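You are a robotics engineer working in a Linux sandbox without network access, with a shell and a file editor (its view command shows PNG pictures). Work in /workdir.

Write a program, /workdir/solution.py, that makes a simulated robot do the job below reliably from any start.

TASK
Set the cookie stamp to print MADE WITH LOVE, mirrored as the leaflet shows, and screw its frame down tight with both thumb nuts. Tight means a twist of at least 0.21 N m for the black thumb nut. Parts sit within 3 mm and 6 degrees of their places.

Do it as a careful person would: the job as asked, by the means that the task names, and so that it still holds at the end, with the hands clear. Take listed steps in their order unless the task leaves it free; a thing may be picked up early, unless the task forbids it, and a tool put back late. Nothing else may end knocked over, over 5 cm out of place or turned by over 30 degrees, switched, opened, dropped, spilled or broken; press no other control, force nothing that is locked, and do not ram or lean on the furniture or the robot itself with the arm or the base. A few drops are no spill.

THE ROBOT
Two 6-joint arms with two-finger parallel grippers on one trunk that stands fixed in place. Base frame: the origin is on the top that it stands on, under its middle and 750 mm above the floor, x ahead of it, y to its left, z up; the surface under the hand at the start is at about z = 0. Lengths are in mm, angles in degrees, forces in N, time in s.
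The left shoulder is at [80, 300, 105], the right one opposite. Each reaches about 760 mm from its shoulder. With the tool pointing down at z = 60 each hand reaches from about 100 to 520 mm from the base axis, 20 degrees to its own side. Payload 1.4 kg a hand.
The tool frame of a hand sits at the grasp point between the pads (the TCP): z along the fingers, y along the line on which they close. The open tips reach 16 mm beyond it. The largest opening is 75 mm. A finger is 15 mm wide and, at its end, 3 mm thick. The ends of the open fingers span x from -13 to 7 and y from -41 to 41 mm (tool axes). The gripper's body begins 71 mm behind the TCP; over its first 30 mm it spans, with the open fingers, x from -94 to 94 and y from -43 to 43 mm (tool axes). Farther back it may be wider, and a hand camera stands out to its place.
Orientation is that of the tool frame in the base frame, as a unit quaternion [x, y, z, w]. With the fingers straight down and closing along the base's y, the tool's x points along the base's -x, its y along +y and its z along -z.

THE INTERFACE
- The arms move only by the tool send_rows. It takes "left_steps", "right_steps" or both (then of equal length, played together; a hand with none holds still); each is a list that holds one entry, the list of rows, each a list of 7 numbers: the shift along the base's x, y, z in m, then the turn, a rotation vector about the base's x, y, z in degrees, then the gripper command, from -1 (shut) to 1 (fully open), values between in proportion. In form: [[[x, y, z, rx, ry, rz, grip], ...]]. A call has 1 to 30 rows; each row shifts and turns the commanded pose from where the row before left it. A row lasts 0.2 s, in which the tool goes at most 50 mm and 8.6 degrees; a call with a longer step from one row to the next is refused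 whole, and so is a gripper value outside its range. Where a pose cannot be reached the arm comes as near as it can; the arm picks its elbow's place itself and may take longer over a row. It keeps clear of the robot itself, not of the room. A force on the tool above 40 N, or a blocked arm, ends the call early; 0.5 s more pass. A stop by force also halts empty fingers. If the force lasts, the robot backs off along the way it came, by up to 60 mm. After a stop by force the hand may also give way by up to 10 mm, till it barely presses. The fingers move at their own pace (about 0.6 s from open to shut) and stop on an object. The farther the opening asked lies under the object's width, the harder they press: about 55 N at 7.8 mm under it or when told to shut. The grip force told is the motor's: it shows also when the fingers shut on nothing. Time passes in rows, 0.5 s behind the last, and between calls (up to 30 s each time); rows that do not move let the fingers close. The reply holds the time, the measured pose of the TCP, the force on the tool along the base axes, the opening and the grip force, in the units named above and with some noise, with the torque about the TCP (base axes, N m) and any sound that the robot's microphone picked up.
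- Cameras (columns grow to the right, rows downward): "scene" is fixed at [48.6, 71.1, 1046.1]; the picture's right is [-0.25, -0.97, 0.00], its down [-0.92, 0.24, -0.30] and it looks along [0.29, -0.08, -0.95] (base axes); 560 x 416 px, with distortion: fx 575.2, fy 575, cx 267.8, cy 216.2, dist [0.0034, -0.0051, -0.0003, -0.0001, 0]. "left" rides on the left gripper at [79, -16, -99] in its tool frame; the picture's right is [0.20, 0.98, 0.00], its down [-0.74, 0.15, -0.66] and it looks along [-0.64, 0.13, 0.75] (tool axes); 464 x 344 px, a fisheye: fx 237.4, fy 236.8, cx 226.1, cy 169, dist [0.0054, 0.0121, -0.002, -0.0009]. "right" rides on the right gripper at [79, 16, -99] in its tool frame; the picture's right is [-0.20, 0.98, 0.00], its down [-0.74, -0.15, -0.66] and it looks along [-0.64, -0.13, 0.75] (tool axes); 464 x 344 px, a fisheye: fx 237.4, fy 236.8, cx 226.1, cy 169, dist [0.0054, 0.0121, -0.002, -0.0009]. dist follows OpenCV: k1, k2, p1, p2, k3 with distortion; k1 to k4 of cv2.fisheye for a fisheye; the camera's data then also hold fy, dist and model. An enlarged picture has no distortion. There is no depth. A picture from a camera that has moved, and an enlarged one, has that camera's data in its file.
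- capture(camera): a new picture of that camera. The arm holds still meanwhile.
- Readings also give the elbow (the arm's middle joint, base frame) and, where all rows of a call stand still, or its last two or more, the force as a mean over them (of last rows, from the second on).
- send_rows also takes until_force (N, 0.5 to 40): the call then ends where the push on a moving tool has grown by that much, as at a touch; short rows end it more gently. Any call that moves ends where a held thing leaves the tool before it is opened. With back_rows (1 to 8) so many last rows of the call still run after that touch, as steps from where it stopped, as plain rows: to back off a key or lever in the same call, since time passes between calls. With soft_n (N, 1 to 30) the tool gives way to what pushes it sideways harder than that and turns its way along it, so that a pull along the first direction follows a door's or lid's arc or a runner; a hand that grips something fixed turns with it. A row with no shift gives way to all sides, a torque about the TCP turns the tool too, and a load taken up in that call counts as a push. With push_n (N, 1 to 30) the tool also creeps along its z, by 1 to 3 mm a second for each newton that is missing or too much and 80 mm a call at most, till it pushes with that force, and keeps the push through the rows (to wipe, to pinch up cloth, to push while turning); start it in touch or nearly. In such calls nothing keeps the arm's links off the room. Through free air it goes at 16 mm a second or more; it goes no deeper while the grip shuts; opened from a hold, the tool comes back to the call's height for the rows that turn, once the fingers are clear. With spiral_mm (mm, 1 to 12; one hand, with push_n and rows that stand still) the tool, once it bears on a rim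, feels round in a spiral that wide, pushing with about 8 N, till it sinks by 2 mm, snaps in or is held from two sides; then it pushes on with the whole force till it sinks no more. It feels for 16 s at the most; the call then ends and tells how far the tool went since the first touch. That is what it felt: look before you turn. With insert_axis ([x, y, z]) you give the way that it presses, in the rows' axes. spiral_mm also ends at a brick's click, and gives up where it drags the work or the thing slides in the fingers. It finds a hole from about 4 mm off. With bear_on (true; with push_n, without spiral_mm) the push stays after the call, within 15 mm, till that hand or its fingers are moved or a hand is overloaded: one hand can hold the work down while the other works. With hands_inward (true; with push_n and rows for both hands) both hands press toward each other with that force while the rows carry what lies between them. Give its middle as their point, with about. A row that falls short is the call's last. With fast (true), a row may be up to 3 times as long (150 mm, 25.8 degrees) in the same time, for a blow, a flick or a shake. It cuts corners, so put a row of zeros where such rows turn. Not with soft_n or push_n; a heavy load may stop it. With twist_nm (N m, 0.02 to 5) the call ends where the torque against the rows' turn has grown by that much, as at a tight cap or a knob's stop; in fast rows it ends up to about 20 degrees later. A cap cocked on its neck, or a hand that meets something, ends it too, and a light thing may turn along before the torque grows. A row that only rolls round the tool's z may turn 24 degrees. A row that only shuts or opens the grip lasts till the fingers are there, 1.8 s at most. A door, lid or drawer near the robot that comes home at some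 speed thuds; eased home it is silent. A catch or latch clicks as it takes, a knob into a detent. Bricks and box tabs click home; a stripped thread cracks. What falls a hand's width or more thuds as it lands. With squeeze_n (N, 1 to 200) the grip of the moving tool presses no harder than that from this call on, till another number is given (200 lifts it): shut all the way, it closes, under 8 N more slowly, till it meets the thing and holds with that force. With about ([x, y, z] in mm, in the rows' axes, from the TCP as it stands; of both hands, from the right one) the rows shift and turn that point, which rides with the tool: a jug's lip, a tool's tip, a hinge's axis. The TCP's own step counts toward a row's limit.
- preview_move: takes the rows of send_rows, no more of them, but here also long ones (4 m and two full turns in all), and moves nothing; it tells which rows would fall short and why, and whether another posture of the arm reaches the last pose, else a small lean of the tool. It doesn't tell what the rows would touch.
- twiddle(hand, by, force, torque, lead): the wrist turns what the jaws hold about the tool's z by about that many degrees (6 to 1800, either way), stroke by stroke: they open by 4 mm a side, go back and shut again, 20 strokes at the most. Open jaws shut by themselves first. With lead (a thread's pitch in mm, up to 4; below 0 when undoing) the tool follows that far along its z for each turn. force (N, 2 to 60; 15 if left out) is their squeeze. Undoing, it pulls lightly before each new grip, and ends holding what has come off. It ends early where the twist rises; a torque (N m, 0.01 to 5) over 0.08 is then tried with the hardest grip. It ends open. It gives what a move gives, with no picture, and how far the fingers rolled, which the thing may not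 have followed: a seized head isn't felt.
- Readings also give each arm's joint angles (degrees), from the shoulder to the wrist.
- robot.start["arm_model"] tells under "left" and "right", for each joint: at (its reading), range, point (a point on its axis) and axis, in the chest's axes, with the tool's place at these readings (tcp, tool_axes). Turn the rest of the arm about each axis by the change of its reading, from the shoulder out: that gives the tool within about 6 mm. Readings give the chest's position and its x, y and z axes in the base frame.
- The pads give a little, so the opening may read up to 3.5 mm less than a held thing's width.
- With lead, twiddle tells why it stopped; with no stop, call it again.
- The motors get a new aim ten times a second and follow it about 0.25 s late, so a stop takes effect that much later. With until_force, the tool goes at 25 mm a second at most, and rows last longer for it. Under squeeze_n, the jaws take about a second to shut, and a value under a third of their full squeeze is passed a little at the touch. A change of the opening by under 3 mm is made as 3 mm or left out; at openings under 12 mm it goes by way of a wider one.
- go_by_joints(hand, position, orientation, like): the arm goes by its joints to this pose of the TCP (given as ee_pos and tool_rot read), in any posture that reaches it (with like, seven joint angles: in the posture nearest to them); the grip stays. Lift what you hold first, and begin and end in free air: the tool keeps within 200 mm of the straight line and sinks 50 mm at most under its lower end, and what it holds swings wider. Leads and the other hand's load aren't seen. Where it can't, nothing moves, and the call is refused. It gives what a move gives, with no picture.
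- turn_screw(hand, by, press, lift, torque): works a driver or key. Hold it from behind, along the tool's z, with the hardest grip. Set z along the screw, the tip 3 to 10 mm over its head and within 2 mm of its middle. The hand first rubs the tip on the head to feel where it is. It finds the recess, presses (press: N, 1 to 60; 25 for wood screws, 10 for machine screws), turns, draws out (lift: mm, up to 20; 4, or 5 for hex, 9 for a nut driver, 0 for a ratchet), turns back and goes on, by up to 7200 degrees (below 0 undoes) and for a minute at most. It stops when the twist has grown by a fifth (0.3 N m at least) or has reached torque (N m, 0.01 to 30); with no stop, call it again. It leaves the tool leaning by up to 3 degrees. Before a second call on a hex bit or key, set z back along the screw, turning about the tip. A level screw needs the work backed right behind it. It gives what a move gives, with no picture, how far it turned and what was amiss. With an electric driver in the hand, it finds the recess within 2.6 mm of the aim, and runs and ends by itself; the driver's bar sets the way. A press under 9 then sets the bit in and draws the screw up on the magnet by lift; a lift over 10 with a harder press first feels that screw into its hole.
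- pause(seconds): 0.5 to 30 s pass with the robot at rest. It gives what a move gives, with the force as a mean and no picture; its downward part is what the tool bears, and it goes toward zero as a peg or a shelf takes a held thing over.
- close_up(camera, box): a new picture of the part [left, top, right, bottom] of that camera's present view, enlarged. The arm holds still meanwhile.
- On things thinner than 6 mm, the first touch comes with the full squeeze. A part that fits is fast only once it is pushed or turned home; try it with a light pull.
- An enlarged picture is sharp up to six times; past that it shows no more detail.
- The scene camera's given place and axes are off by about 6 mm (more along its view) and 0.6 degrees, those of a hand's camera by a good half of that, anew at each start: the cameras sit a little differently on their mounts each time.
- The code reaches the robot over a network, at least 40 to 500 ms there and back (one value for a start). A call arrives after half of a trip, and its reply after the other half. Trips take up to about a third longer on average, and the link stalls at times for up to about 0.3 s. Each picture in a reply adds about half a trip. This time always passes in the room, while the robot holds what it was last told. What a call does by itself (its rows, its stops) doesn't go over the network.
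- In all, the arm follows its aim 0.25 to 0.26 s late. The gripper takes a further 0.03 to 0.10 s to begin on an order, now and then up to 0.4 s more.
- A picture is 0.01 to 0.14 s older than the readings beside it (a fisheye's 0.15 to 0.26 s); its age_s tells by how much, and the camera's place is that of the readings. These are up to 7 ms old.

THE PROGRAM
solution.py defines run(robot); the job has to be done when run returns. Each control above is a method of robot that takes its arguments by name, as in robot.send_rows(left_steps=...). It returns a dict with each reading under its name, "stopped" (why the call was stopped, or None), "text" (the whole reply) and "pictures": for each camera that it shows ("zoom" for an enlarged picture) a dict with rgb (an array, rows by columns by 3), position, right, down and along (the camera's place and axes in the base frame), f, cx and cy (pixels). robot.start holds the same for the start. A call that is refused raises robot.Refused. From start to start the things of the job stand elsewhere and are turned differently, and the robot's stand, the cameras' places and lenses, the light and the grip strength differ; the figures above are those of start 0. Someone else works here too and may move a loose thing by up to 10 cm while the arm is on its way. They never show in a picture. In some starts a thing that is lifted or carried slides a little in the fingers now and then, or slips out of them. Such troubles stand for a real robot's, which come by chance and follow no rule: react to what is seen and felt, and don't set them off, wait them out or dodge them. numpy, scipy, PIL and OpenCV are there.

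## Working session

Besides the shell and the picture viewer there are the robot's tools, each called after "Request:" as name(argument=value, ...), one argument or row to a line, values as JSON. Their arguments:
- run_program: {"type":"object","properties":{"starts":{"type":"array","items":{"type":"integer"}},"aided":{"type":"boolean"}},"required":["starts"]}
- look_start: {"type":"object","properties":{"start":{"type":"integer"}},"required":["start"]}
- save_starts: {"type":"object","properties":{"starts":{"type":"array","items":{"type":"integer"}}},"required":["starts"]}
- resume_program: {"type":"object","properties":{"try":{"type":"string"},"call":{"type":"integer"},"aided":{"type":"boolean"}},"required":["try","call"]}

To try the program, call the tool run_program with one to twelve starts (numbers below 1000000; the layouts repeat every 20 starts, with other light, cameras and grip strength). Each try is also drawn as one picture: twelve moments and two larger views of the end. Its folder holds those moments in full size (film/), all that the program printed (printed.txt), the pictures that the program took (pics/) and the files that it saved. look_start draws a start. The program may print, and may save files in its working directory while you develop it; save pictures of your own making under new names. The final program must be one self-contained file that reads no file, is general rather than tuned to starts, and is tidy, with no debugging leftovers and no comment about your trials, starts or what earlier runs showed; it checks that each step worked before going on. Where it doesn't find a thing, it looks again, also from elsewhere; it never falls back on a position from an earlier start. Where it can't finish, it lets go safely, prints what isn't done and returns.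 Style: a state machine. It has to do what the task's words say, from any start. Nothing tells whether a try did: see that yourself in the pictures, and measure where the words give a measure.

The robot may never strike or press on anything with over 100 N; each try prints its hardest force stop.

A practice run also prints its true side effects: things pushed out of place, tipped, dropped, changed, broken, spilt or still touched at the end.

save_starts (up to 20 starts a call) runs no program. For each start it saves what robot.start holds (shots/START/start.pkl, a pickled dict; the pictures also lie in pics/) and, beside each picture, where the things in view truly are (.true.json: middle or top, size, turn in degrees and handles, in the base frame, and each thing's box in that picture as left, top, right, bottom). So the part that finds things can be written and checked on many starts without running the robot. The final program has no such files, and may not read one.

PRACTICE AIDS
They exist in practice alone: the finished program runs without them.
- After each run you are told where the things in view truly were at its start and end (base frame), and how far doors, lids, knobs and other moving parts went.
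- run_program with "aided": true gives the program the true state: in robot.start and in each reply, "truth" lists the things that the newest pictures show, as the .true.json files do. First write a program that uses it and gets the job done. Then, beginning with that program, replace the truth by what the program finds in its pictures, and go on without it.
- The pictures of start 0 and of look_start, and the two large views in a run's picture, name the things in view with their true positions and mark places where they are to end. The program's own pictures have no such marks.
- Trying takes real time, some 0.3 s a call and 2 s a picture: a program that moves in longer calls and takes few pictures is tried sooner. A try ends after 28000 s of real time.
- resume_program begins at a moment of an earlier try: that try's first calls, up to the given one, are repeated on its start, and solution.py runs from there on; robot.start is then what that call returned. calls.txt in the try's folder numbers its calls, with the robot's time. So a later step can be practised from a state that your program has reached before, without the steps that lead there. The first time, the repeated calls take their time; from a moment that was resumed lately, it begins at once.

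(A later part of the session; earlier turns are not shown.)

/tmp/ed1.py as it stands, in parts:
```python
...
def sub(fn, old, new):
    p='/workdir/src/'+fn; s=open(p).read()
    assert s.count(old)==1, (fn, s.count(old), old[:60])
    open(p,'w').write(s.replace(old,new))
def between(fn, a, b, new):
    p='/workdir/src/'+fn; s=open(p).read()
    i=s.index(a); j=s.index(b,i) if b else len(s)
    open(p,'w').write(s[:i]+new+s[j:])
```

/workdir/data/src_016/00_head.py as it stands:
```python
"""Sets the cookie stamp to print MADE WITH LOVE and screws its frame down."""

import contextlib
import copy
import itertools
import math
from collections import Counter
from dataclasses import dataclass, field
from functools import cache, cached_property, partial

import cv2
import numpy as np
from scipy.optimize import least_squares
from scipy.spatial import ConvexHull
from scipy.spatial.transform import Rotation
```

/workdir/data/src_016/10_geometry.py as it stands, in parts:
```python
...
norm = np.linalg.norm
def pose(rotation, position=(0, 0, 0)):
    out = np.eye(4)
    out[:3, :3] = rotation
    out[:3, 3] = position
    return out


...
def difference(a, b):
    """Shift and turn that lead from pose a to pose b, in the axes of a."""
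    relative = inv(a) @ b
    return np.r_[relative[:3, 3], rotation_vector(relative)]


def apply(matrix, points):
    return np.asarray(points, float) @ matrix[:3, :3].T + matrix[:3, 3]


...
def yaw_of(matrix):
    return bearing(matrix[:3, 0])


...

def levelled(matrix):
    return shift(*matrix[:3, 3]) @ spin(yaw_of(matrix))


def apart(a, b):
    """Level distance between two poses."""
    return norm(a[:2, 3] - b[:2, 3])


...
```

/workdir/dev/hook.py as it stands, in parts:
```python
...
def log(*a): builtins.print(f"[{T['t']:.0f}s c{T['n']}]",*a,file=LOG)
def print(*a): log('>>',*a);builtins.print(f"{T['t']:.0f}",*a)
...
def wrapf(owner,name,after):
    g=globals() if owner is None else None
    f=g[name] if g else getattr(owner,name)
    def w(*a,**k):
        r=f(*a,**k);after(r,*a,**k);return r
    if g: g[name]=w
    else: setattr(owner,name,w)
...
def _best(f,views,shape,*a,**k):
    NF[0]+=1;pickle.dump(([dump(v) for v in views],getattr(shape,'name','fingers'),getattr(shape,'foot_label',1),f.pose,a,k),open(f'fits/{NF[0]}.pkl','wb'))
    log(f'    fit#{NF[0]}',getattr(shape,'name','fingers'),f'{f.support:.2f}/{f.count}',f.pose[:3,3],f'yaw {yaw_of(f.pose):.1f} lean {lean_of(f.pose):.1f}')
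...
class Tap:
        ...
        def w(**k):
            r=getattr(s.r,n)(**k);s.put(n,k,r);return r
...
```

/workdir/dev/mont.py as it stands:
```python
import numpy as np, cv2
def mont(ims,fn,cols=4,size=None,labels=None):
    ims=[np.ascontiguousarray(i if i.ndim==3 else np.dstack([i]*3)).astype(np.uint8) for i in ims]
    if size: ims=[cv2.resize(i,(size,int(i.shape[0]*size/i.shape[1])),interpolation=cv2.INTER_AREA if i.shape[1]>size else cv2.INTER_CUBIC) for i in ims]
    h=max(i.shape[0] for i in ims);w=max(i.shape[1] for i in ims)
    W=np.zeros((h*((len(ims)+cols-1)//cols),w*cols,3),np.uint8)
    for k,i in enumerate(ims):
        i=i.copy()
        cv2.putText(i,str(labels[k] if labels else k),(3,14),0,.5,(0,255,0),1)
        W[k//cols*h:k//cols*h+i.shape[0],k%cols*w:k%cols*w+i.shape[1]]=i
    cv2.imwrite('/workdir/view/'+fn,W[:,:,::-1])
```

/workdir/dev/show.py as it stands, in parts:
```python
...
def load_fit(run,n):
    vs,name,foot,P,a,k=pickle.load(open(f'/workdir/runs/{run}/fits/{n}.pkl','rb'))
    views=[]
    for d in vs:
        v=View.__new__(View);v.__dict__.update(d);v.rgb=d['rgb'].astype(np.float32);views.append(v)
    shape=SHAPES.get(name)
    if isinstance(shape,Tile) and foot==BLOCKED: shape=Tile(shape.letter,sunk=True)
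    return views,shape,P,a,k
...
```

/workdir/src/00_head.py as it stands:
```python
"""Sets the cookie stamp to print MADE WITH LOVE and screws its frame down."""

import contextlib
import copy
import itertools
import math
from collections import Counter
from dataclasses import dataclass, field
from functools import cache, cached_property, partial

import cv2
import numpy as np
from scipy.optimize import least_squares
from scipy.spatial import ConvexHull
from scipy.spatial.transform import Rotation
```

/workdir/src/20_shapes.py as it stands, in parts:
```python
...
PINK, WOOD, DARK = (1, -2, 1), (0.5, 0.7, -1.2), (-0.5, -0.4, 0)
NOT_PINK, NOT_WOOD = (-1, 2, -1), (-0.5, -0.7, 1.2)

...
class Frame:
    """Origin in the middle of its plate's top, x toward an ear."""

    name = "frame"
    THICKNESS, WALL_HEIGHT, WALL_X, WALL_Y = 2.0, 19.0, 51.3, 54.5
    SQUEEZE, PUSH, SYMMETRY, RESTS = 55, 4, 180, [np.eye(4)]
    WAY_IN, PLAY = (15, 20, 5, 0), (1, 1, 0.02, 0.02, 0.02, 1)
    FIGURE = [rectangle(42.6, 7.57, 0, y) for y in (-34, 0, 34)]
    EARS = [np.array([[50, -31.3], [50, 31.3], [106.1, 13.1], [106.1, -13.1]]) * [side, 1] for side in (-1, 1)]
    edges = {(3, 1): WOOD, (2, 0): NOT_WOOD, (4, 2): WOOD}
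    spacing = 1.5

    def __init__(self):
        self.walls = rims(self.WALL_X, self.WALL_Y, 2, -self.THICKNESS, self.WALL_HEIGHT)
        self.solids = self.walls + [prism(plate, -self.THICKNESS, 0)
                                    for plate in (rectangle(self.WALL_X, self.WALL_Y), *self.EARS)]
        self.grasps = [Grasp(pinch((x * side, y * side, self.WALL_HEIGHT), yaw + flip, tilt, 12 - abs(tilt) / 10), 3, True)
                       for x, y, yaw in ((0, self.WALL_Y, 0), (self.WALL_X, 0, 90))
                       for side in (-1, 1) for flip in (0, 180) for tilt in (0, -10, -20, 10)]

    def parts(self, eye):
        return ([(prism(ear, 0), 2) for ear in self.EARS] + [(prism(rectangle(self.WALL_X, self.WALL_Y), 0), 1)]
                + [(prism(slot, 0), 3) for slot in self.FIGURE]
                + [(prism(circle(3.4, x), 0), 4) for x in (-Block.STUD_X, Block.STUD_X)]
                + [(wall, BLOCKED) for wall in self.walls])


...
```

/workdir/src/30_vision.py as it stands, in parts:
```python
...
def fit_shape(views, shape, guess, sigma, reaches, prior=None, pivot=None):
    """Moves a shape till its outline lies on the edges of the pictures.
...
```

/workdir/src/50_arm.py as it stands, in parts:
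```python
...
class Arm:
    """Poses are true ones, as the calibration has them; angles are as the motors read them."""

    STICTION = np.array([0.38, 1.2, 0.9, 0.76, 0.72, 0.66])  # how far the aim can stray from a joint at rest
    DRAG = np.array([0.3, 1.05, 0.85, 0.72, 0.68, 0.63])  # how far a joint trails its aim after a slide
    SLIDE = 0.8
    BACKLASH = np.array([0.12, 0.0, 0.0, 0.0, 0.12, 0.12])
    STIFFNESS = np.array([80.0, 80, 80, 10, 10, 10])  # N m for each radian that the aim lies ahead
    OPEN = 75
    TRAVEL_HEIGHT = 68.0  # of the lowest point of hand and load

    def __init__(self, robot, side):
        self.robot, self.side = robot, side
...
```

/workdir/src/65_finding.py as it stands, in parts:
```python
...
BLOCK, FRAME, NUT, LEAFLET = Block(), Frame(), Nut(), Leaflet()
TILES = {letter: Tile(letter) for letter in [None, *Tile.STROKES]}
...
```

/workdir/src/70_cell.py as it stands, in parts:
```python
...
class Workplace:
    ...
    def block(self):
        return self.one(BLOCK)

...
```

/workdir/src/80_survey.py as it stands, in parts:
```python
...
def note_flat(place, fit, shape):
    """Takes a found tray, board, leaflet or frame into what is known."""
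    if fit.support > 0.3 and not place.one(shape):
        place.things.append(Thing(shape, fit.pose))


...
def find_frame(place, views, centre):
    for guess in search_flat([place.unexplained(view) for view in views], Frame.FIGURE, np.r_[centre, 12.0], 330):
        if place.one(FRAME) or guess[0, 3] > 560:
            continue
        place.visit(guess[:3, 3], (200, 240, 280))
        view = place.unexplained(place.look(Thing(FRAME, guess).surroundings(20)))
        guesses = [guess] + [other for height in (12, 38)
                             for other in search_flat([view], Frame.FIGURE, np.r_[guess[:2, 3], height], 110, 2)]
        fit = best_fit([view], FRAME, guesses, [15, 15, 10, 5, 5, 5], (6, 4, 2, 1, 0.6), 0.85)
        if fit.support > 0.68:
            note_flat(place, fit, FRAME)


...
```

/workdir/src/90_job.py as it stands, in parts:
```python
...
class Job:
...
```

```bash
cd /workdir && cat src/90_job.py dev/hook.py dev/build.py
```

```text
# ----------------------------------------------------------------------------------------------
# The job as a state machine: each state is a method that returns the next one
# ----------------------------------------------------------------------------------------------

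# As the leaflet shows it from above: mirrored, top row first, and an M upside down for the W.
PRINT = "EDAM" "HTIW" "EVOL"
TILE_SEATS = [(letter.replace("W", "M"), shift(x, y, -Block.POCKET_DEPTH) @ spin(180 * (letter == "W")))
              for letter, (x, y) in zip(PRINT, Block.POCKETS)]
FRAME_SEAT = shift(0, 0, Frame.THICKNESS)
NUT_SEATS = [shift(x, 0, Frame.THICKNESS + Nut.HEIGHT) for x in (-Block.STUD_X, Block.STUD_X)]


class Job:
    MOST_SETBACKS, MOST_SURVEYS, MOST_SECONDS = 40, 8, 6000

    def __init__(self, robot):
        self.robot, self.place = robot, Workplace(robot)
        self.errand = None  # the thing to move, and the seats in the block's axes that would do for it
        self.tight = set()  # the thumb nuts that are screwed down
        self.proofread_done = False
        self.counts = Counter()

    def run(self):
        state = self.calibrate
        while state:
            try:
                state = state()
            except (Mishap, self.robot.Refused) as trouble:
                print(f"Setback: {trouble}.")
                self.counts["setbacks"] += 1
                if self.counts["setbacks"] > self.MOST_SETBACKS:
                    state = self.finish
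                else:
                    state = self.choose if isinstance(trouble, Replan) else self.recover

    # What is done so far

    def sits(self, thing, seat, above=0.0):
        """Whether a thing is in that seat, or straight above it by at most so many mm."""
        target = nearest_turn(self.place.block.pose @ seat, thing.pose, thing.shape.SYMMETRY)
        error = difference(target, thing.pose)
        askew = norm(error[3:5]) / 1.5 if thing.shape is NUT else norm(error[3:])
        return thing is not self.place.carried and norm(error[:2]) < 3 and -4 < error[2] < above + 4 and askew < 7

    def seated_tiles(self):
        return {index: tile for index, (letter, seat) in enumerate(TILE_SEATS)
                for tile in self.place.every(TILES[letter]) if self.sits(tile, seat)}

    def frame_seated(self):
        return any(self.sits(frame, FRAME_SEAT) for frame in self.place.every(FRAME))

    def started_nuts(self):
        return {index: nut for index, seat in enumerate(NUT_SEATS)
                for nut in self.place.every(NUT) if self.sits(nut, seat, above=6)}

    def left_to_do(self):
        if not self.place.block:
            return ["the whole job"]
        seated = self.seated_tiles()
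        nuts = sum(nut in self.tight for nut in self.started_nuts().values())
        return ([f"tile {letter} in row {index // 4 + 1}" for index, letter in enumerate(PRINT) if index not in seated]
                + ["the frame"] * (not self.frame_seated()) + ["a thumb nut"] * (2 - nuts))

    # States that lead through the job

    def calibrate(self):
        calibrate(self.place)
        return self.survey

    def survey(self):
        survey_tiles(self.place, 0)
        survey_fittings(self.place, 0)
        return self.choose

    def choose(self):
        if max(arm.reply["time"] for arm in self.place.arms) > self.MOST_SECONDS:
            return self.finish
        if len(self.seated_tiles()) < len(TILE_SEATS):
            self.proofread_done = False
            return self.choose_tile
        if not self.proofread_done:
            return self.proofread
        if not self.frame_seated():
            return self.choose_frame
        if any(nut not in self.tight for nut in self.started_nuts().values()):
            return self.screw
        return self.choose_nut if len(self.started_nuts()) < len(NUT_SEATS) else self.check

    def choose_tile(self):
        """Takes on a tile of the first row that isn't full, or one that has to be turned or moved first."""
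        place, seated = self.place, self.seated_tiles()
        loose = [tile for tile in place.every(Tile) if tile not in seated.values()]
        row = min(index // 4 for index in range(len(TILE_SEATS)) if index not in seated)
        wanted = [TILE_SEATS[index] for index in range(4 * row, 4 * row + 4) if index not in seated]
        errands = [(tile, [seat @ spin(yaw) for yaw in range(0, 360, tile.shape.SYMMETRY)])
                   for letter, seat in wanted for tile in loose if tile.shape.letter == letter]
        in_the_way = [tile for tile in loose if tile.shape.letter in set(PRINT)
                      and any(0 < apart(tile.pose, other.pose) < 45 for other, _ in errands)]
        errands += [(tile, []) for tile in loose if tile.shape.letter is None or place.on_block(tile)]
        errands.sort(key=lambda errand: not place.on_block(errand[0]))
        return self.take_on(errands + [(tile, []) for tile in in_the_way]) or self.search_tiles

    def proofread(self):
        if not self.frame_seated():
            inspect_block(self.place, list(self.seated_tiles().values()))
        self.proofread_done = True
        return self.choose

    def choose_frame(self):
        errands = [(frame, [FRAME_SEAT, FRAME_SEAT @ spin(180)]) for frame in self.place.every(FRAME)]
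        return self.take_on(errands) or self.search_fittings

    def choose_nut(self):
        started = self.started_nuts()
        seats = [seat @ spin(yaw) for index, seat in enumerate(NUT_SEATS) if index not in started
                 for yaw in range(0, 360, 30)]
        errands = [(nut, seats) for nut in self.place.every(NUT) if nut not in started.values()]
        return self.take_on(errands) or self.search_fittings

    def planner(self):
        thing, seats = self.errand
        return Planner(self.place, thing, [self.place.block.pose @ seat for seat in seats])

    def take_on(self, errands):
        """Picks up the thing of the first errand that can be done."""
        for self.errand in errands:
            cost, arm, grasp = self.planner().pick()
            if cost < NEVER:
                self.counts["fumbles"] = 0
                pick_up(self.place, arm, self.errand[0], grasp)
                return self.carry
        return None

    def carry(self):
        place, planner = self.place, self.planner()
        thing = place.carried
        cost, target = planner.insertion_at(place.arm, place.grasp, place.held)
        if cost == NEVER:
            return self.put_aside
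        seat = inv(place.block.pose) @ target
        set_in(place, seat)
        if not self.sits(thing, seat, above=6 * (thing.shape is NUT)):
            raise Mishap(f"the {thing.shape.name} does not sit right")
        print(f"The {thing.shape.name} is on the block.")
        place.tried.clear()
        return self.choose

    def put_aside(self):
        put_down(self.place, self.planner())
        return self.choose

    def screw(self):
        nut = next(nut for nut in self.started_nuts().values() if nut not in self.tight)
        Screwing(self.place, nut).run()
        self.tight.add(nut)
        print("The thumb nut is tight.")
        return self.choose

    def check(self):
        """The nuts can only be all the way down if the frame and the tiles are, too."""
        inspect_block(self.place, self.place.every(NUT))
        self.tight = {nut for nut in self.tight if any(self.sits(nut, seat) for seat in NUT_SEATS)}
        return self.choose if self.left_to_do() else self.finish

    def finish(self):
        """Lets go of what is still held, takes the hands away and tells how far the job got."""
        for step in (self.put_aside, self.release, *(partial(self.place.park, arm) for arm in self.place.arms)):
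            if self.place.carried or step != self.put_aside:
                with contextlib.suppress(Mishap, self.robot.Refused):
                    step()
        left = self.left_to_do()
        print(f"Not done: {', '.join(left)}." if left else "The stamp is set and screwed down.")

    # States that deal with setbacks

    def recover(self):
        place = self.place
        if not place.block:
            return self.calibrate
        if place.carried:
            place.arm.grip(0, place.carried.shape.SQUEEZE)
            if place.arm.gap > 1.2:
                self.counts["fumbles"] += 1
                return self.refind_block if self.counts["fumbles"] < 2 else self.put_aside if self.counts["fumbles"] < 4 else self.release
            print(f"The {place.carried.shape.name} has slipped out of the fingers.")
            place.forget(place.carried)
            place.take(None, None, None)
        return self.release

    def release(self):
        """Opens the fingers; a thing that is still in them is first brought down to a free spot."""
        place = self.place
        if place.carried:
            set_down_blindly(place, self.planner())
        elif place.arm and place.arm.opening == 0:
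            place.arm.grip(Screwing.OPENING)
        return self.look_again

    def refind_block(self):
        self.place.move_block(find_block(self.place, self.place.block.pose))
        return self.carry

    def look_again(self):
        """Looks for what has moved or fallen, where the hand is and on the block."""
        place = self.place
        spot = place.arm.tool[:2, 3]
        place.move_block(find_block(place, place.block.pose))
        views = overviews(place, [spot, place.block.pose[:2, 3]])
        find_frame(place, views, spot)
        find_tiles(place, views)
        find_nuts(place, views)
        return self.choose

    def search_tiles(self):
        for tile in set(self.place.every(Tile)) - set(self.seated_tiles().values()):
            self.place.forget(tile)
        return self.search(survey_tiles)

    def search_fittings(self):
        for thing in self.place.every(FRAME) + self.place.every(NUT):
            if not self.place.on_block(thing):
                self.place.forget(thing)
        return self.search(survey_fittings)

    def search(self, survey):
        self.counts["surveys"] += 1
        if self.counts["surveys"] > self.MOST_SURVEYS:
            return self.finish
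        survey(self.place, self.counts["surveys"])
        return self.choose


def run(robot):
    Job(robot).run()
# ---- development hooks ----
import pickle,time,os,traceback,builtins
np.set_printoptions(precision=1,suppress=True,linewidth=200)
LOG=open('log.txt','w',buffering=1);T={'t':0,'n':0};VIEWS=[]
def log(*a): builtins.print(f"[{T['t']:.0f}s c{T['n']}]",*a,file=LOG)
def print(*a): log('>>',*a);builtins.print(f"{T['t']:.0f}",*a)
def dump(v): 
    d=dict(v.__dict__);d['rgb']=v.rgb.clip(0,255).astype(np.uint8);return d
def wrapf(owner,name,after):
    g=globals() if owner is None else None
    f=g[name] if g else getattr(owner,name)
    def w(*a,**k):
        r=f(*a,**k);after(r,*a,**k);return r
    if g: g[name]=w
    else: setattr(owner,name,w)
def _call(r,arm,control,*a,**k):
    T['t']=r['time'];T['n']+=1
    extra=[l for l in r['text'].split('\n') if l.strip() and ':' not in l[:24] and 'joints allow' not in l]
    if r['stopped'] or extra or control!='send_rows': log('  call',control,r['stopped'],extra)
wrapf(Arm,'call',_call)
def _look(v,*a,**k): T['n']+=1
wrapf(Arm,'look',_look)
os.makedirs('fits',exist_ok=True);NF=[0]
def _best(f,views,shape,*a,**k):
    NF[0]+=1;pickle.dump(([dump(v) for v in views],getattr(shape,'name','fingers'),getattr(shape,'foot_label',1),f.pose,a,k),open(f'fits/{NF[0]}.pkl','wb'))
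    log(f'    fit#{NF[0]}',getattr(shape,'name','fingers'),f'{f.support:.2f}/{f.count}',f.pose[:3,3],f'yaw {yaw_of(f.pose):.1f} lean {lean_of(f.pose):.1f}')
wrapf(None,'best_fit',_best);wrapf(None,'agreed_pose',_best)
def _settle(r,arm,goal,rise): log('    settle',arm.side,difference(arm.tool_at(goal),arm.tool),'F',np.array(arm.reply[arm.side+'_wrist_force']))
wrapf(Arm,'settle',_settle)
wrapf(Arm,'grip',lambda r,arm,*a:log('    grip',a,arm.gap,'tool',arm.tool[:3,3],'F',np.array(arm.reply[arm.side+'_wrist_force'])))
wrapf(Workplace,'measure_held',lambda r,p,**k:log('    held vs grasp',difference(np.eye(4),p.held@p.grasp.tool@np.eye(4)) if 0 else np.r_[(p.held-inv(p.grasp.tool))[:3,3],rotation_vector(p.held@p.grasp.tool)]))
def _cal(r,p):
    for a in p.arms: log(a.side,'offsets',a.offsets,a.tool_offset[:3,3],difference(a.read_mount,a.mount))
    log('block',p.block.pose[:3,3],yaw_of(p.block.pose))
wrapf(None,'calibrate',_cal)
def _sv(r,p,*a): log('things',*[f"{t.shape.name[:8]}{t.middle.round().astype(int).tolist()}{'' if lean_of(t.pose)<5 else round(lean_of(t.pose))}" for t in p.things])
wrapf(None,'survey_fittings',_sv);wrapf(Job,'look_again',lambda r,j:_sv(r,j.place));wrapf(Job,'search_tiles',lambda r,j:_sv(r,j.place))
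def _ov(vs,*a): NF[0]+=1;pickle.dump(([dump(v) for v in vs],None,1,None,(),{}),open(f'fits/{NF[0]}.pkl','wb'));log('overviews #',NF[0])
wrapf(None,'overviews',_ov)
wrapf(Planner,'pick',lambda r,p:log('PICK',p.thing.shape.name,p.start[:3,3],'%.0f'%r[0],r[1] and r[1].side,r[2] and (r[2].width,(p.start@r[2].tool)[:3,2].round(2).tolist()),f'cpu {time.process_time():.0f}'))
_sits=Job.sits
def _carry(r,job):
    t,seats=job.errand
    if seats and job.place.on_block(t): log('  RESULT',t.shape.name,min((difference(job.place.block.pose@s,t.pose) for s in seats),key=norm))
wrapf(Job,'carry',_carry)
def _lu(r,place,seat,entry,*a):
    arm=place.arm;G=place.block.pose@shift(0,0,entry)@seat
    log('    lined up',difference(G,arm.tool_at(arm.swung(arm.angles+arm.play,place.held[:3,3],G[2,3]))@place.held))
wrapf(None,'line_up',_lu)
wrapf(Arm,'touch_down',lambda r,arm,pt,h:log('    touch_down above aim %.1f'%(r-h)))
_ease=Arm.ease
def ease(arm): arm.FT=(arm.reply[arm.side+'_wrist_force'],arm.reply[arm.side+'_ft_torque']);_ease(arm)
Arm.ease=ease
wrapf(Screwing,'turn_nut',lambda r,s,by,*a,**k:log('  STROKE %.0f of %.0f'%(r[1],by),r[0],'h %.1f'%s.height,k,*s.arm.FT,'block %.1f'%yaw_of(s.place.block.pose),s.place.block.pose[:2,3]))
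wrapf(Screwing,'__init__',lambda r,s,*a:log('SCREW',s.arm.side,s.tilt,s.first,s.last))
def save_state(job,tag):
    p=job.place
    pickle.dump(dict(arms=[{k:v for k,v in a.__dict__.items() if k not in('robot','reply','chain')} for a in p.arms],chains=[a.chain.__dict__ for a in p.arms],arm=p.arms.index(p.arm),things=[(t.shape.name,t.pose) for t in p.things]),open(f'state_{tag}.pkl','wb'))
SHAPES={s.name:s for s in[BLOCK,FRAME,NUT,LEAFLET,TRAY,BOARD,*TILES.values()]}
def load_state(robot,fn):
    d=pickle.load(open(fn,'rb'));job=Job.__new__(Job);real=robot.start
    class R0: start=pickle.load(open('/workdir/shots/0/start.pkl','rb'))
    job.__init__(R0);job.robot=robot;p=job.place
    for a,s,c in zip(p.arms,d['arms'],d['chains']): a.__dict__.update(s);a.robot=robot;a.chain.__dict__.update(c)
    p.arm=p.arms[d['arm']];p.things=[Thing(SHAPES[n],P) for n,P in d['things']];return job
_choose=Job.choose
def _ch(job):
    if not job.place.carried: save_state(job,T['n']);log('STATE',T['n'])
    return _choose(job)
Job.choose=_ch
class Tap:
    def __init__(s,robot): s.r=robot;s.start=robot.start;s.Refused=robot.Refused;s.f=open('trace.pkl','wb');s.put('start',{},robot.start)
    def put(s,n,k,r): pickle.dump((n,k,{a:b for a,b in r.items() if a!='pictures'}),s.f);s.f.flush()
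    def __getattr__(s,n):
        def w(**k):
            r=getattr(s.r,n)(**k);s.put(n,k,r);return r
        return w
MAIN=[run]
def run(robot):
    try: MAIN[0](Tap(robot))
    except Exception: log(traceback.format_exc());raise
    finally: log('END cpu',time.process_time())
import glob,sys
s=''.join(open(f).read() for f in sorted(glob.glob('/workdir/src/*.py')))
for extra in sys.argv[1:]: s+='\n\n'+open('/workdir/dev/'+extra).read()
open('/workdir/solution.py','w').write(s);compile(s,'s','exec');print(s.count('\n'),'lines')
```

```bash
cd /workdir && cat dev/show.py dev/lib.py; cat /tmp/ed1.py; for s in 1 5 6 9 18 2 0 12; do d=runs/016_start$s; [ -d $d ] && echo $d && grep -E "fit#[0-9]+ frame" $d/log.txt | awk '{printf "%s:%s ", $3,$5}' | cut -c1-600; echo; done; ls runs
```

```text
"""usage: show.py out.png run:N run:N ...  -> overlays of logged fits"""
import sys; sys.path.insert(0,'/workdir/dev')
from lib import *
SHAPES={s.name:s for s in[BLOCK,FRAME,NUT,LEAFLET,TRAY,BOARD,*TILES.values()]}
def load_fit(run,n):
    vs,name,foot,P,a,k=pickle.load(open(f'/workdir/runs/{run}/fits/{n}.pkl','rb'))
    views=[]
    for d in vs:
        v=View.__new__(View);v.__dict__.update(d);v.rgb=d['rgb'].astype(np.float32);views.append(v)
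    shape=SHAPES.get(name)
    if isinstance(shape,Tile) and foot==BLOCKED: shape=Tile(shape.letter,sunk=True)
    return views,shape,P,a,k
def draw(v,shape,P):
    im=overlay(v,shape,P,k=1) if shape is not None and P is not None and P[:3,3].any() else v.rgb.astype(np.uint8).copy()
    m=v.blocked().astype(np.uint8);c,_=cv2.findContours(m,cv2.RETR_LIST,cv2.CHAIN_APPROX_SIMPLE);cv2.drawContours(im,c,-1,(255,0,0),1)
    return im
if __name__=='__main__':
    ims=[];L=[]
    for s in sys.argv[2:]:
        run,ns=s.split(':')
        for n in ns.split(','):
            views,shape,P,a,k=load_fit(run,n)
            for v in views: ims.append(draw(v,shape,P));L.append(f'{run[-7:]} #{n}')
    mont(ims,sys.argv[1],cols=min(4,len(ims)),size=400,labels=L)
import glob,sys,pickle,json,time
sys.path.insert(0,'/workdir/dev')
from mont import mont
for _f in sorted(glob.glob('/workdir/src/*.py')): exec(compile(open(_f).read(),_f,'exec'))
np.set_printoptions(precision=2,suppress=True,linewidth=200)
def campose(p): return pose(Rotation.from_matrix(np.array([p['right'],p['down'],p['along']],float).T).as_matrix(),p['position'])
def overlay(view,shape,place,k=2,crop=None,gamma=1):
    im=np.clip(255*(view.rgb/255)**gamma,0,255).astype(np.uint8)
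    im=cv2.resize(im,None,fx=k,fy=k,interpolation=cv2.INTER_CUBIC)
    pts,n,kind=outline_points(view,shape.parts(apply(inv(place),view.eye)),place,shape.edges,view.blocked(),shape.spacing)
    uv=(view.project(apply(place,pts))+.5)*k-.5
    for (u,v),c in zip(uv,kind): cv2.circle(im,(int(round(u*16)),int(round(v*16))),12,[(0,255,0),(0,120,255),(255,255,0),(0,255,255)][c%4],-1,cv2.LINE_AA,4)
    if crop and len(uv):
        c=(uv.min(0)+uv.max(0))/2;h=int(np.ptp(uv,axis=0).max()/2+crop*k)
        im=cv2.getRectSubPix(im,(2*h,2*h),tuple(np.round(c)))
    return im
def measured(view,shape,place,reach=1.0):
    pts,n,kind=outline_points(view,shape.parts(apply(inv(place),view.eye)),place,shape.edges,view.blocked(),shape.spacing)
    w=apply(place,pts);uv=view.project(w);sc=view.scale(np.median(w,axis=0))
    o,c=find_edges(view,uv,n,kind,shape.edges,max(2,reach*sc));k=c>.5
    return uv[k]+o[k,None]*n[k],n[k],np.array([list(shape.edges)[i][0] for i in kind[k]]),sc
def edge_dist(view,shape,place,m):
    uv,n,lab,sc=m;A=[];B=[];L=[]
    for p,l in shape.parts(apply(inv(place),view.eye)):
        px=view.project(apply(place,p));h=px[cv2.convexHull(px.astype('f4'),returnPoints=False).ravel()];A.append(h);B.append(np.roll(h,-1,0));L+=[l]*len(h)
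    A=np.vstack(A);B=np.vstack(B);t=B-A;ln=norm(t,axis=1)+1e-9;t=t/ln[:,None];N=t[:,::-1]*[1,-1]
    d=uv[:,None]-A;a=(d*t).sum(2);s=(d*N).sum(2);D=np.hypot(a-np.clip(a,0,ln),s)+100*((n@N.T<.8)|(lab[:,None]!=np.array(L)))
    i=D.argmin(1);r=np.arange(len(i));return np.clip(s[r,i],-20,20)/sc
def refine_dims(items,make,d0,sig=(50,50,50,20,20,20),dsig=1.0,reach=1.0,rounds=2):
    """items: [views, pose, extra]; make(dims, extra)->shape"""
    d=np.array(d0,float);d0=d.copy();n=len(d)
    for it in range(rounds):
        M=[[measured(v,make(d,getattr(v,'extra',e)),T,reach) for v in vs] for vs,T,e in items]
        H=np.diag(1/np.broadcast_to(dsig,(n,))**2);g=H@(d0-d);back=[];allr=[]
        for (vs,T,e),ms in zip(items,M):
            f=lambda dd,x: np.concatenate([edge_dist(v,make(dd,getattr(v,'extra',e)),T@displacement(x),m) for v,m in zip(vs,ms)])
            r=f(d,np.zeros(6));Jd=np.array([(r-f(d+np.eye(n)[i]*.02,np.zeros(6)))/.02 for i in range(n)]).T;Jx=np.array([(r-f(d,np.eye(6)[i]*.02))/.02 for i in range(6)]).T
            w=1/(1+(r/.4)**2)**2/.2**2*((np.abs(Jd).max(1)<5)&(np.abs(Jx).max(1)<8));allr.append(r)
            Hx=np.linalg.inv(Jx.T@(Jx*w[:,None])+np.diag(1/np.array(sig)**2.));Hdx=Jd.T@(Jx*w[:,None]);gx=Jx.T@(w*r)
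            H+=Jd.T@(Jd*w[:,None])-Hdx@Hx@Hdx.T;g+=Jd.T@(w*r)-Hdx@Hx@gx;back.append((Hx,Hdx,gx))
        dd=np.linalg.solve(H,g);d=d+dd
        for itx,(Hx,Hdx,gx) in zip(items,back): itx[1]=itx[1]@displacement(Hx@(gx-Hdx.T@dd))
        print(it,d,'mad',np.median(np.abs(np.concatenate(allr))).round(3))
    return d
import re
def sub(fn, old, new):
    p='/workdir/src/'+fn; s=open(p).read()
    assert s.count(old)==1, (fn, s.count(old), old[:60])
    open(p,'w').write(s.replace(old,new))
def between(fn, a, b, new):
    p='/workdir/src/'+fn; s=open(p).read()
    i=s.index(a); j=s.index(b,i) if b else len(s)
    open(p,'w').write(s[:i]+new+s[j:])
runs/016_start1
fit#47:1.00/570 fit#413:0.99/407 fit#414:0.96/401 fit#415:0.70/399 fit#417:0.63/401 fit#419:0.69/399 fit#424:0.64/149 fit#431:0.75/425 fit#432:0.82/456 fit#433:0.76/462 fit#439:0.76/154 

runs/016_start5
fit#46:0.73/593 fit#418:0.92/418 fit#419:0.84/405 fit#420:0.87/416 fit#427:0.88/417 fit#434:0.58/180 fit#692:0.69/416 fit#696:0.73/343 fit#697:0.30/416 fit#708:0.29/496 fit#725:0.16/542 fit#726:0.22/451 fit#727:0.08/403 fit#732:0.08/422 fit#739:0.07/430 

runs/016_start6
fit#47:0.53/593 fit#525:0.20/558 fit#526:0.27/497 fit#599:0.21/553 

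runs/016_start9
fit#56:1.00/575 fit#222:1.00/490 fit#223:0.98/435 fit#224:0.57/434 fit#226:0.68/432 fit#230:0.53/436 fit#232:0.70/432 fit#234:0.57/433 fit#236:0.71/443 fit#238:0.65/434 fit#240:0.73/434 fit#242:0.69/434 fit#244:0.66/435 fit#248:0.68/175 

runs/016_start18
fit#42:0.60/593 




002_start0
003_start0
004_start0
004_start5
004_start9
005_start0
005_start8
005_start9
006_start17
007_start0
007_start6
007_start8
008_start0
008_start12
008_start7
009_start0
010_start0
010_start7
011_start7
012_start1
012_start2
013_start1
013_start2
013_start3
014_start0
014_start2
014_start3
015_start0
015_start2
015_start3
016_start1
016_start18
016_start3
016_start5
016_start6
016_start9
017_start3
```

```bash
cd /workdir && python dev/show.py a.png 016_start6:47,525,526 016_start5:46,434,696 016_start9:224,230,248 016_start1:417,424,439
```

```text
(no output)
```

View /workdir/view/a.png

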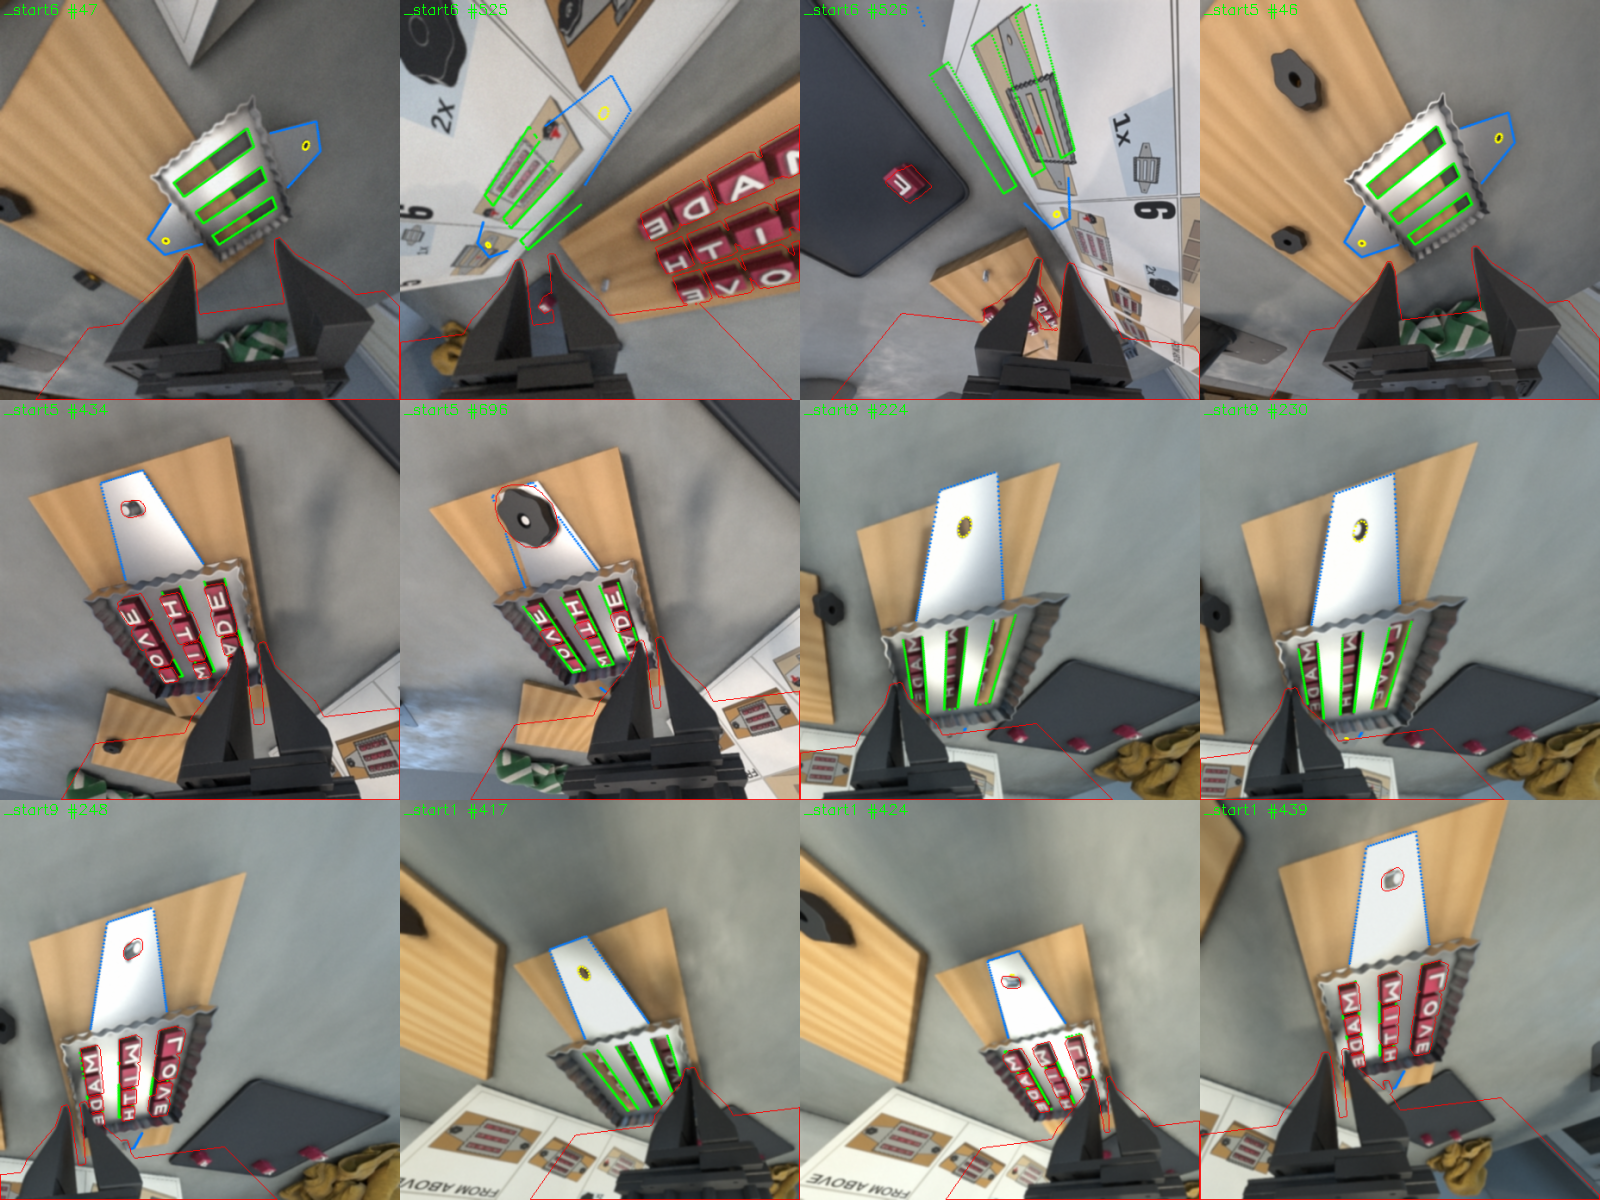

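```bash
cd /workdir && cat > dev/t_frame.py <<'EOF'
import sys; sys.path.insert(0,'/workdir/dev')
from show import *
cases='016_start6:47,525,526,599 016_start5:46,418,420,434,692,696,697,708,725,726,727 016_start9:56,222,224,226,230,234,238,248 016_start1:47,415,417,424,431,439 016_start18:42'
opts={'old':{(3,1):WOOD,(2,0):NOT_WOOD,(4,2):WOOD},'none':{(3,1):None,(2,0):None,(4,2):None},
 'mix':{(3,1):(0,-0.4,-0.9),(2,0):None,(4,2):None},'mix2':{(3,1):(0.3,-0.2,-1.0),(2,0):None,(4,2):None}}
for s in cases.split():
    run,ns=s.split(':')
    for n in ns.split(','):
        views,shape,P,a,k=load_fit(run,n);out=[]
        for name,e in opts.items():
            F=Frame();F.edges=e
            f=fit_shape(views,F,P,[15,15,10,5,5,5],(6,4,2,1,0.6));d=difference(P,f.pose)
            out.append(f'{name} {f.support:.2f} d{norm(d[:3]):4.1f}/{norm(d[3:]):3.1f}')
        print(run[4:],n.rjust(4),' | '.join(out))
EOF
python dev/t_frame.py
```

```text
start6   47 old 0.54 d 0.2/0.1 | none 0.99 d 1.2/2.9 | mix 0.99 d 1.2/3.1 | mix2 1.00 d 1.2/3.2
start6  525 old 0.20 d 2.6/2.1 | none 0.53 d 2.3/7.1 | mix 0.51 d 2.2/7.3 | mix2 0.49 d 2.8/6.2
start6  526 old 0.28 d 0.5/4.6 | none 0.45 d 1.1/8.0 | mix 0.47 d 7.6/9.0 | mix2 0.47 d 7.9/9.5
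start6  599 old 0.21 d 0.6/0.5 | none 0.54 d 1.3/3.5 | mix 0.49 d 1.6/3.4 | mix2 0.48 d 1.6/3.2
start5   46 old 0.73 d 0.1/0.1 | none 1.00 d 0.4/0.6 | mix 1.00 d 0.4/1.1 | mix2 1.00 d 0.4/1.1
start5  418 old 0.93 d 0.0/0.1 | none 0.99 d 2.0/1.8 | mix 0.95 d 1.0/0.7 | mix2 0.98 d 0.9/0.6
start5  420 old 0.87 d 0.2/0.1 | none 0.86 d 0.6/3.2 | mix 0.89 d 0.4/0.4 | mix2 0.92 d 0.3/0.4
start5  434 old 0.58 d 1.3/0.9 | none 0.99 d 0.9/1.5 | mix 0.98 d 1.2/1.7 | mix2 0.98 d 1.1/1.7
start5  692 old 0.71 d 0.1/0.2 | none 0.89 d 2.6/4.6 | mix 0.84 d 2.6/4.5 | mix2 0.83 d 2.6/4.6
start5  696 old 0.66 d 1.0/3.6 | none 0.67 d 3.4/3.6 | mix 0.77 d 6.2/1.9 | mix2 0.78 d 6.3/1.8
start5  697 old 0.73 d 1.7/10.4 | none 0.70 d 4.1/8.0 | mix 0.38 d 7.6/6.2 | mix2 0.34 d 7.0/6.4
start5  708 old 0.29 d 1.0/0.6 | none 0.30 d 8.1/2.1 | mix 0.41 d 3.7/12.5 | mix2 0.44 d 3.7/11.9
start5  725 old 0.17 d 3.3/0.2 | none 0.33 d 7.0/4.4 | mix 0.21 d 4.3/5.1 | mix2 0.21 d 3.8/4.1
start5  726 old 0.21 d 4.5/2.1 | none 0.47 d 7.7/7.1 | mix 0.24 d 2.2/6.6 | mix2 0.23 d 2.1/6.7
start5  727 old 0.10 d 6.4/0.9 | none 0.36 d 6.8/2.8 | mix 0.26 d 2.8/4.4 | mix2 0.27 d 2.4/4.2
start9   56 old 1.00 d 0.0/0.0 | none 1.00 d 0.8/0.6 | mix 1.00 d 0.8/0.6 | mix2 1.00 d 0.8/0.6
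start9  222 old 1.00 d 0.1/0.1 | none 0.97 d 0.5/1.3 | mix 0.96 d 0.4/0.4 | mix2 1.00 d 0.3/0.3
start9  224 old 0.58 d 1.2/1.3 | none 0.99 d 0.5/2.0 | mix 0.99 d 0.6/2.0 | mix2 1.00 d 0.7/1.9
start9  226 old 0.67 d 0.3/0.9 | none 0.97 d 0.7/2.9 | mix 0.97 d 1.0/2.6 | mix2 0.98 d 1.0/2.5
start9  230 old 0.54 d 0.1/0.2 | none 0.97 d 1.2/3.5 | mix 0.97 d 1.6/3.1 | mix2 0.97 d 1.5/3.1
start9  234 old 0.57 d 0.1/0.3 | none 0.98 d 0.6/3.0 | mix 0.99 d 0.8/2.7 | mix2 0.99 d 0.8/2.6
start9  238 old 0.65 d 0.2/0.4 | none 0.93 d 0.3/1.2 | mix 0.92 d 0.7/0.8 | mix2 0.92 d 0.7/0.8
start9  248 old 0.68 d 0.1/0.2 | none 0.98 d 0.7/1.4 | mix 0.98 d 0.7/1.4 | mix2 0.98 d 0.6/1.5
start1   47 old 1.00 d 0.0/0.0 | none 1.00 d 0.9/0.8 | mix 0.98 d 0.9/0.8 | mix2 1.00 d 0.8/0.7
start1  415 old 0.70 d 1.8/1.1 | none 0.93 d 1.4/2.9 | mix 0.98 d 2.0/1.1 | mix2 1.00 d 2.0/1.0
start1  417 old 0.61 d 3.7/2.3 | none 0.95 d 0.8/1.2 | mix 0.92 d 0.8/1.2 | mix2 0.93 d 0.8/1.1
start1  424 old 0.67 d 7.0/3.0 | none 0.99 d 2.6/4.9 | mix 0.99 d 3.0/4.7 | mix2 0.99 d 3.0/4.6
start1  431 old 0.76 d 0.6/0.3 | none 0.93 d 7.6/4.5 | mix 0.85 d 7.7/4.5 | mix2 0.87 d 7.5/4.6
start1  439 old 0.79 d 0.1/0.0 | none 0.98 d 0.9/2.7 | mix 0.99 d 0.9/2.8 | mix2 0.99 d 0.9/2.7
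start18   42 old 0.61 d 0.1/0.2 | none 0.99 d 0.9/1.3 | mix 0.99 d 0.9/1.3 | mix2 0.99 d 0.9/1.3
```

```bash
cd /workdir && python - <<'EOF'
exec(open('/tmp/ed1.py').read())
sub('20_shapes.py','edges = {(3, 1): WOOD, (2, 0): NOT_WOOD, (4, 2): WOOD}','edges = {(3, 1): NOT_STEEL, (2, 0): None, (4, 2): None}')
sub('20_shapes.py','NOT_PINK, NOT_WOOD = (-1, 2, -1), (-0.5, -0.7, 1.2)','NOT_PINK, NOT_WOOD, NOT_STEEL = (-1, 2, -1), (-0.5, -0.7, 1.2), (0.3, -0.2, -1)')
sub('80_survey.py','if fit.support > 0.68:\n            note_flat(place, fit, FRAME)','if fit.support > 0.72:\n            note_flat(place, fit, FRAME)')
EOF
cat > /tmp/hookpatch.py <<'EOF'
s=open('/workdir/dev/hook.py').read()
s=s.replace("wrapf(None,'best_fit',_best);wrapf(None,'agreed_pose',_best)",
"""wrapf(None,'best_fit',_best)
wrapf(None,'find_nut',lambda f,views,*a:_best(f,views,NUT,*a));wrapf(None,'find_toppled_tile',lambda f,views,*a:_best(f,views,TILES[None],*a))
def _re(f,view,shape,place,play,guesses,freedom,pivot=None):
    _best(f,[view],shape,place,play,freedom,pivot);log('      refit moved',difference(place,f.pose))
wrapf(None,'refit',_re)""")
s=s.replace("wrapf(Arm,'touch_down',lambda r,arm,pt,h:log('    touch_down above aim %.1f'%(r-h)))",
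"""wrapf(Arm,'touch_down',lambda r,arm,pt,h:log('    touch_down above aim %.1f'%(apply(arm.tool,pt)[2]-h)))
wrapf(Arm,'press',lambda r,arm,pt,h,f,stir:log('    press above aim %.1f'%(r-h),f,stir,*arm.FT))""")
i=s.index("wrapf(Screwing,'turn_nut'");j=s.index('\n',i)
s=s[:i]+"""wrapf(Screwing,'let_go',lambda r,s,start:log('  STROKE %.0f'%r,'h %.1f'%s.height,*s.arm.FT,'block %.1f'%yaw_of(s.place.block.pose),s.place.block.pose[:2,3]))
wrapf(Screwing,'stroke',lambda r,s:log('  stroke resisted',r));wrapf(Screwing,'tighten',lambda r,s,w:log('  tighten',w,r))"""+s[j:]
s=s.replace("""        def w(**k):
            r=getattr(s.r,n)(**k)""","""        def w(**k):
            if time.time()-T0>CAP[0] or os.path.exists('/workdir/STOP') or os.path.exists('STOP'): raise Enough()
            r=getattr(s.r,n)(**k)""")
s=s.replace("class Tap:","class Enough(Exception): pass\nT0=time.time();CAP=[100*60];Job.MOST_SECONDS=3500\nclass Tap:")
s=s.replace("    except Exception: log(","    except Enough: log('TIME CAP')\n    except Exception: log(")
open('/workdir/dev/hook.py','w').write(s)
EOF
python /tmp/hookpatch.py && python dev/build.py hook.py && python - <<'EOF'
# undefined / unused names
import ast,builtins,glob,re
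s=''.join(open(f).read() for f in sorted(glob.glob('/workdir/src/*.py')))
t=ast.parse(s)
defined=set(dir(builtins));loads=set();attrs_def=set();attrs_use=set()
for n in ast.walk(t):
    if isinstance(n,(ast.FunctionDef,ast.ClassDef)): defined.add(n.name);attrs_def.add(n.name)
    elif isinstance(n,ast.Name): (loads if isinstance(n.ctx,ast.Load) else defined).add(n.id)
    elif isinstance(n,ast.arg): defined.add(n.arg)
    elif isinstance(n,ast.alias): defined.add(n.asname or n.name)
    elif isinstance(n,ast.ExceptHandler) and n.name: defined.add(n.name)
    elif isinstance(n,ast.Attribute): (attrs_use if isinstance(n.ctx,ast.Load) else attrs_def).add(n.attr)
print('undefined',loads-defined)
print('unused',sorted(x for x in (defined|attrs_def)-set(dir(builtins))-loads-attrs_use))
print('attrs not defined',sorted(attrs_use-attrs_def-defined))
EOF
python -c "import time;print(time.time())"
```

```text
2297 lines
undefined set()
unused ['STICTION', '_', '__init__', 'field', 'levelled']
attrs not defined ['BORDER_CONSTANT', 'BORDER_REPLICATE', 'CC_STAT_AREA', 'CV_32F', 'GaussianBlur', 'INTER_LINEAR', 'MORPH_CLOSE', 'MORPH_ELLIPSE', 'MORPH_OPEN', 'Refused', 'Rodrigues', 'Sobel', 'T', 'TM_CCORR', 'acos', 'add', 'append', 'arange', 'arctan2', 'argmax', 'argmin', 'argwhere', 'array', 'as_matrix', 'as_rotvec', 'asarray', 'asin', 'astype', 'at', 'atan2', 'blur', 'c_', 'capture', 'ceil', 'clip', 'close_up', 'concatenate', 'connectedComponentsWithStats', 'convexHull', 'cos', 'cross', 'cumsum', 'degrees', 'diag', 'diff', 'dilate', 'erode', 'exp', 'extend', 'fillConvexPoly', 'filter2D', 'float32', 'from_matrix', 'from_quat', 'full', 'get', 'getStructuringElement', 'hypot', 'imag', 'inf', 'int32', 'isin', 'islice', 'items', 'join', 'kron', 'linalg', 'linspace', 'log', 'matchTemplate',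 'maximum', 'mean', 'median', 'meshgrid', 'minMaxLoc', 'minimum', 'morphologyEx', 'ndarray', 'ones', 'percentile', 'polylines', 'polyval', 'product', 'ptp', 'r_', 'radians', 'ravel', 'real', 'remap', 'replace', 'reshape', 'searchsorted', 'sign', 'simplices', 'sin', 'solve', 'sort', 'split', 'sqrt', 'stack', 'std', 'suppress', 'tolist', 'uint8', 'undistortPoints', 'unique', 'vstack', 'where', 'zeros']
1798670473.5392292
```

```bash
cd /workdir && python - <<'EOF'
exec(open('/tmp/ed1.py').read())
sub('00_head.py','from dataclasses import dataclass, field','from dataclasses import dataclass')
between('10_geometry.py','def levelled','def apart','')
sub('50_arm.py',"    STICTION = np.array([0.38, 1.2, 0.9, 0.76, 0.72, 0.66])  # how far the aim can stray from a joint at rest\n",'')
EOF
grep -n "levelled\|STICTION" dev/*.py | cut -c1-80 | head; for d in runs/016_start*; do tail -1 $d/log.txt | cut -c1-100; done; free -m; df -h /workdir | tail -1; du -sh runs; nproc
```

```text
dev/v3.py:3:s=np.array([1,1,-1,-1,1,1.]);D=Arm.STICTION
dev/x2.py:5:    aim=a.angles+a.lag;log=[];D=a.STICTION;q0=a.angles.copy()
[6472s c2847] END cpu 449.251818243
[503s c283] END cpu 24.634573648
[1747s c824] END cpu 38.941687927
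[5347s c2435] END cpu 310.400809166
[3695s c1944] END cpu 100.039886405
[9707s c3653]     fit#1089 block 0.92/286 [295.2 -63.   26.7] yaw -154.1 lean 0.9
               total        used        free      shared  buff/cache   available
Mem:            3984         384        3475          13         375        3600
Swap:              0           0           0
/dev/vda        252G  7.6G   74G  10% /
5.7G	runs
2
```

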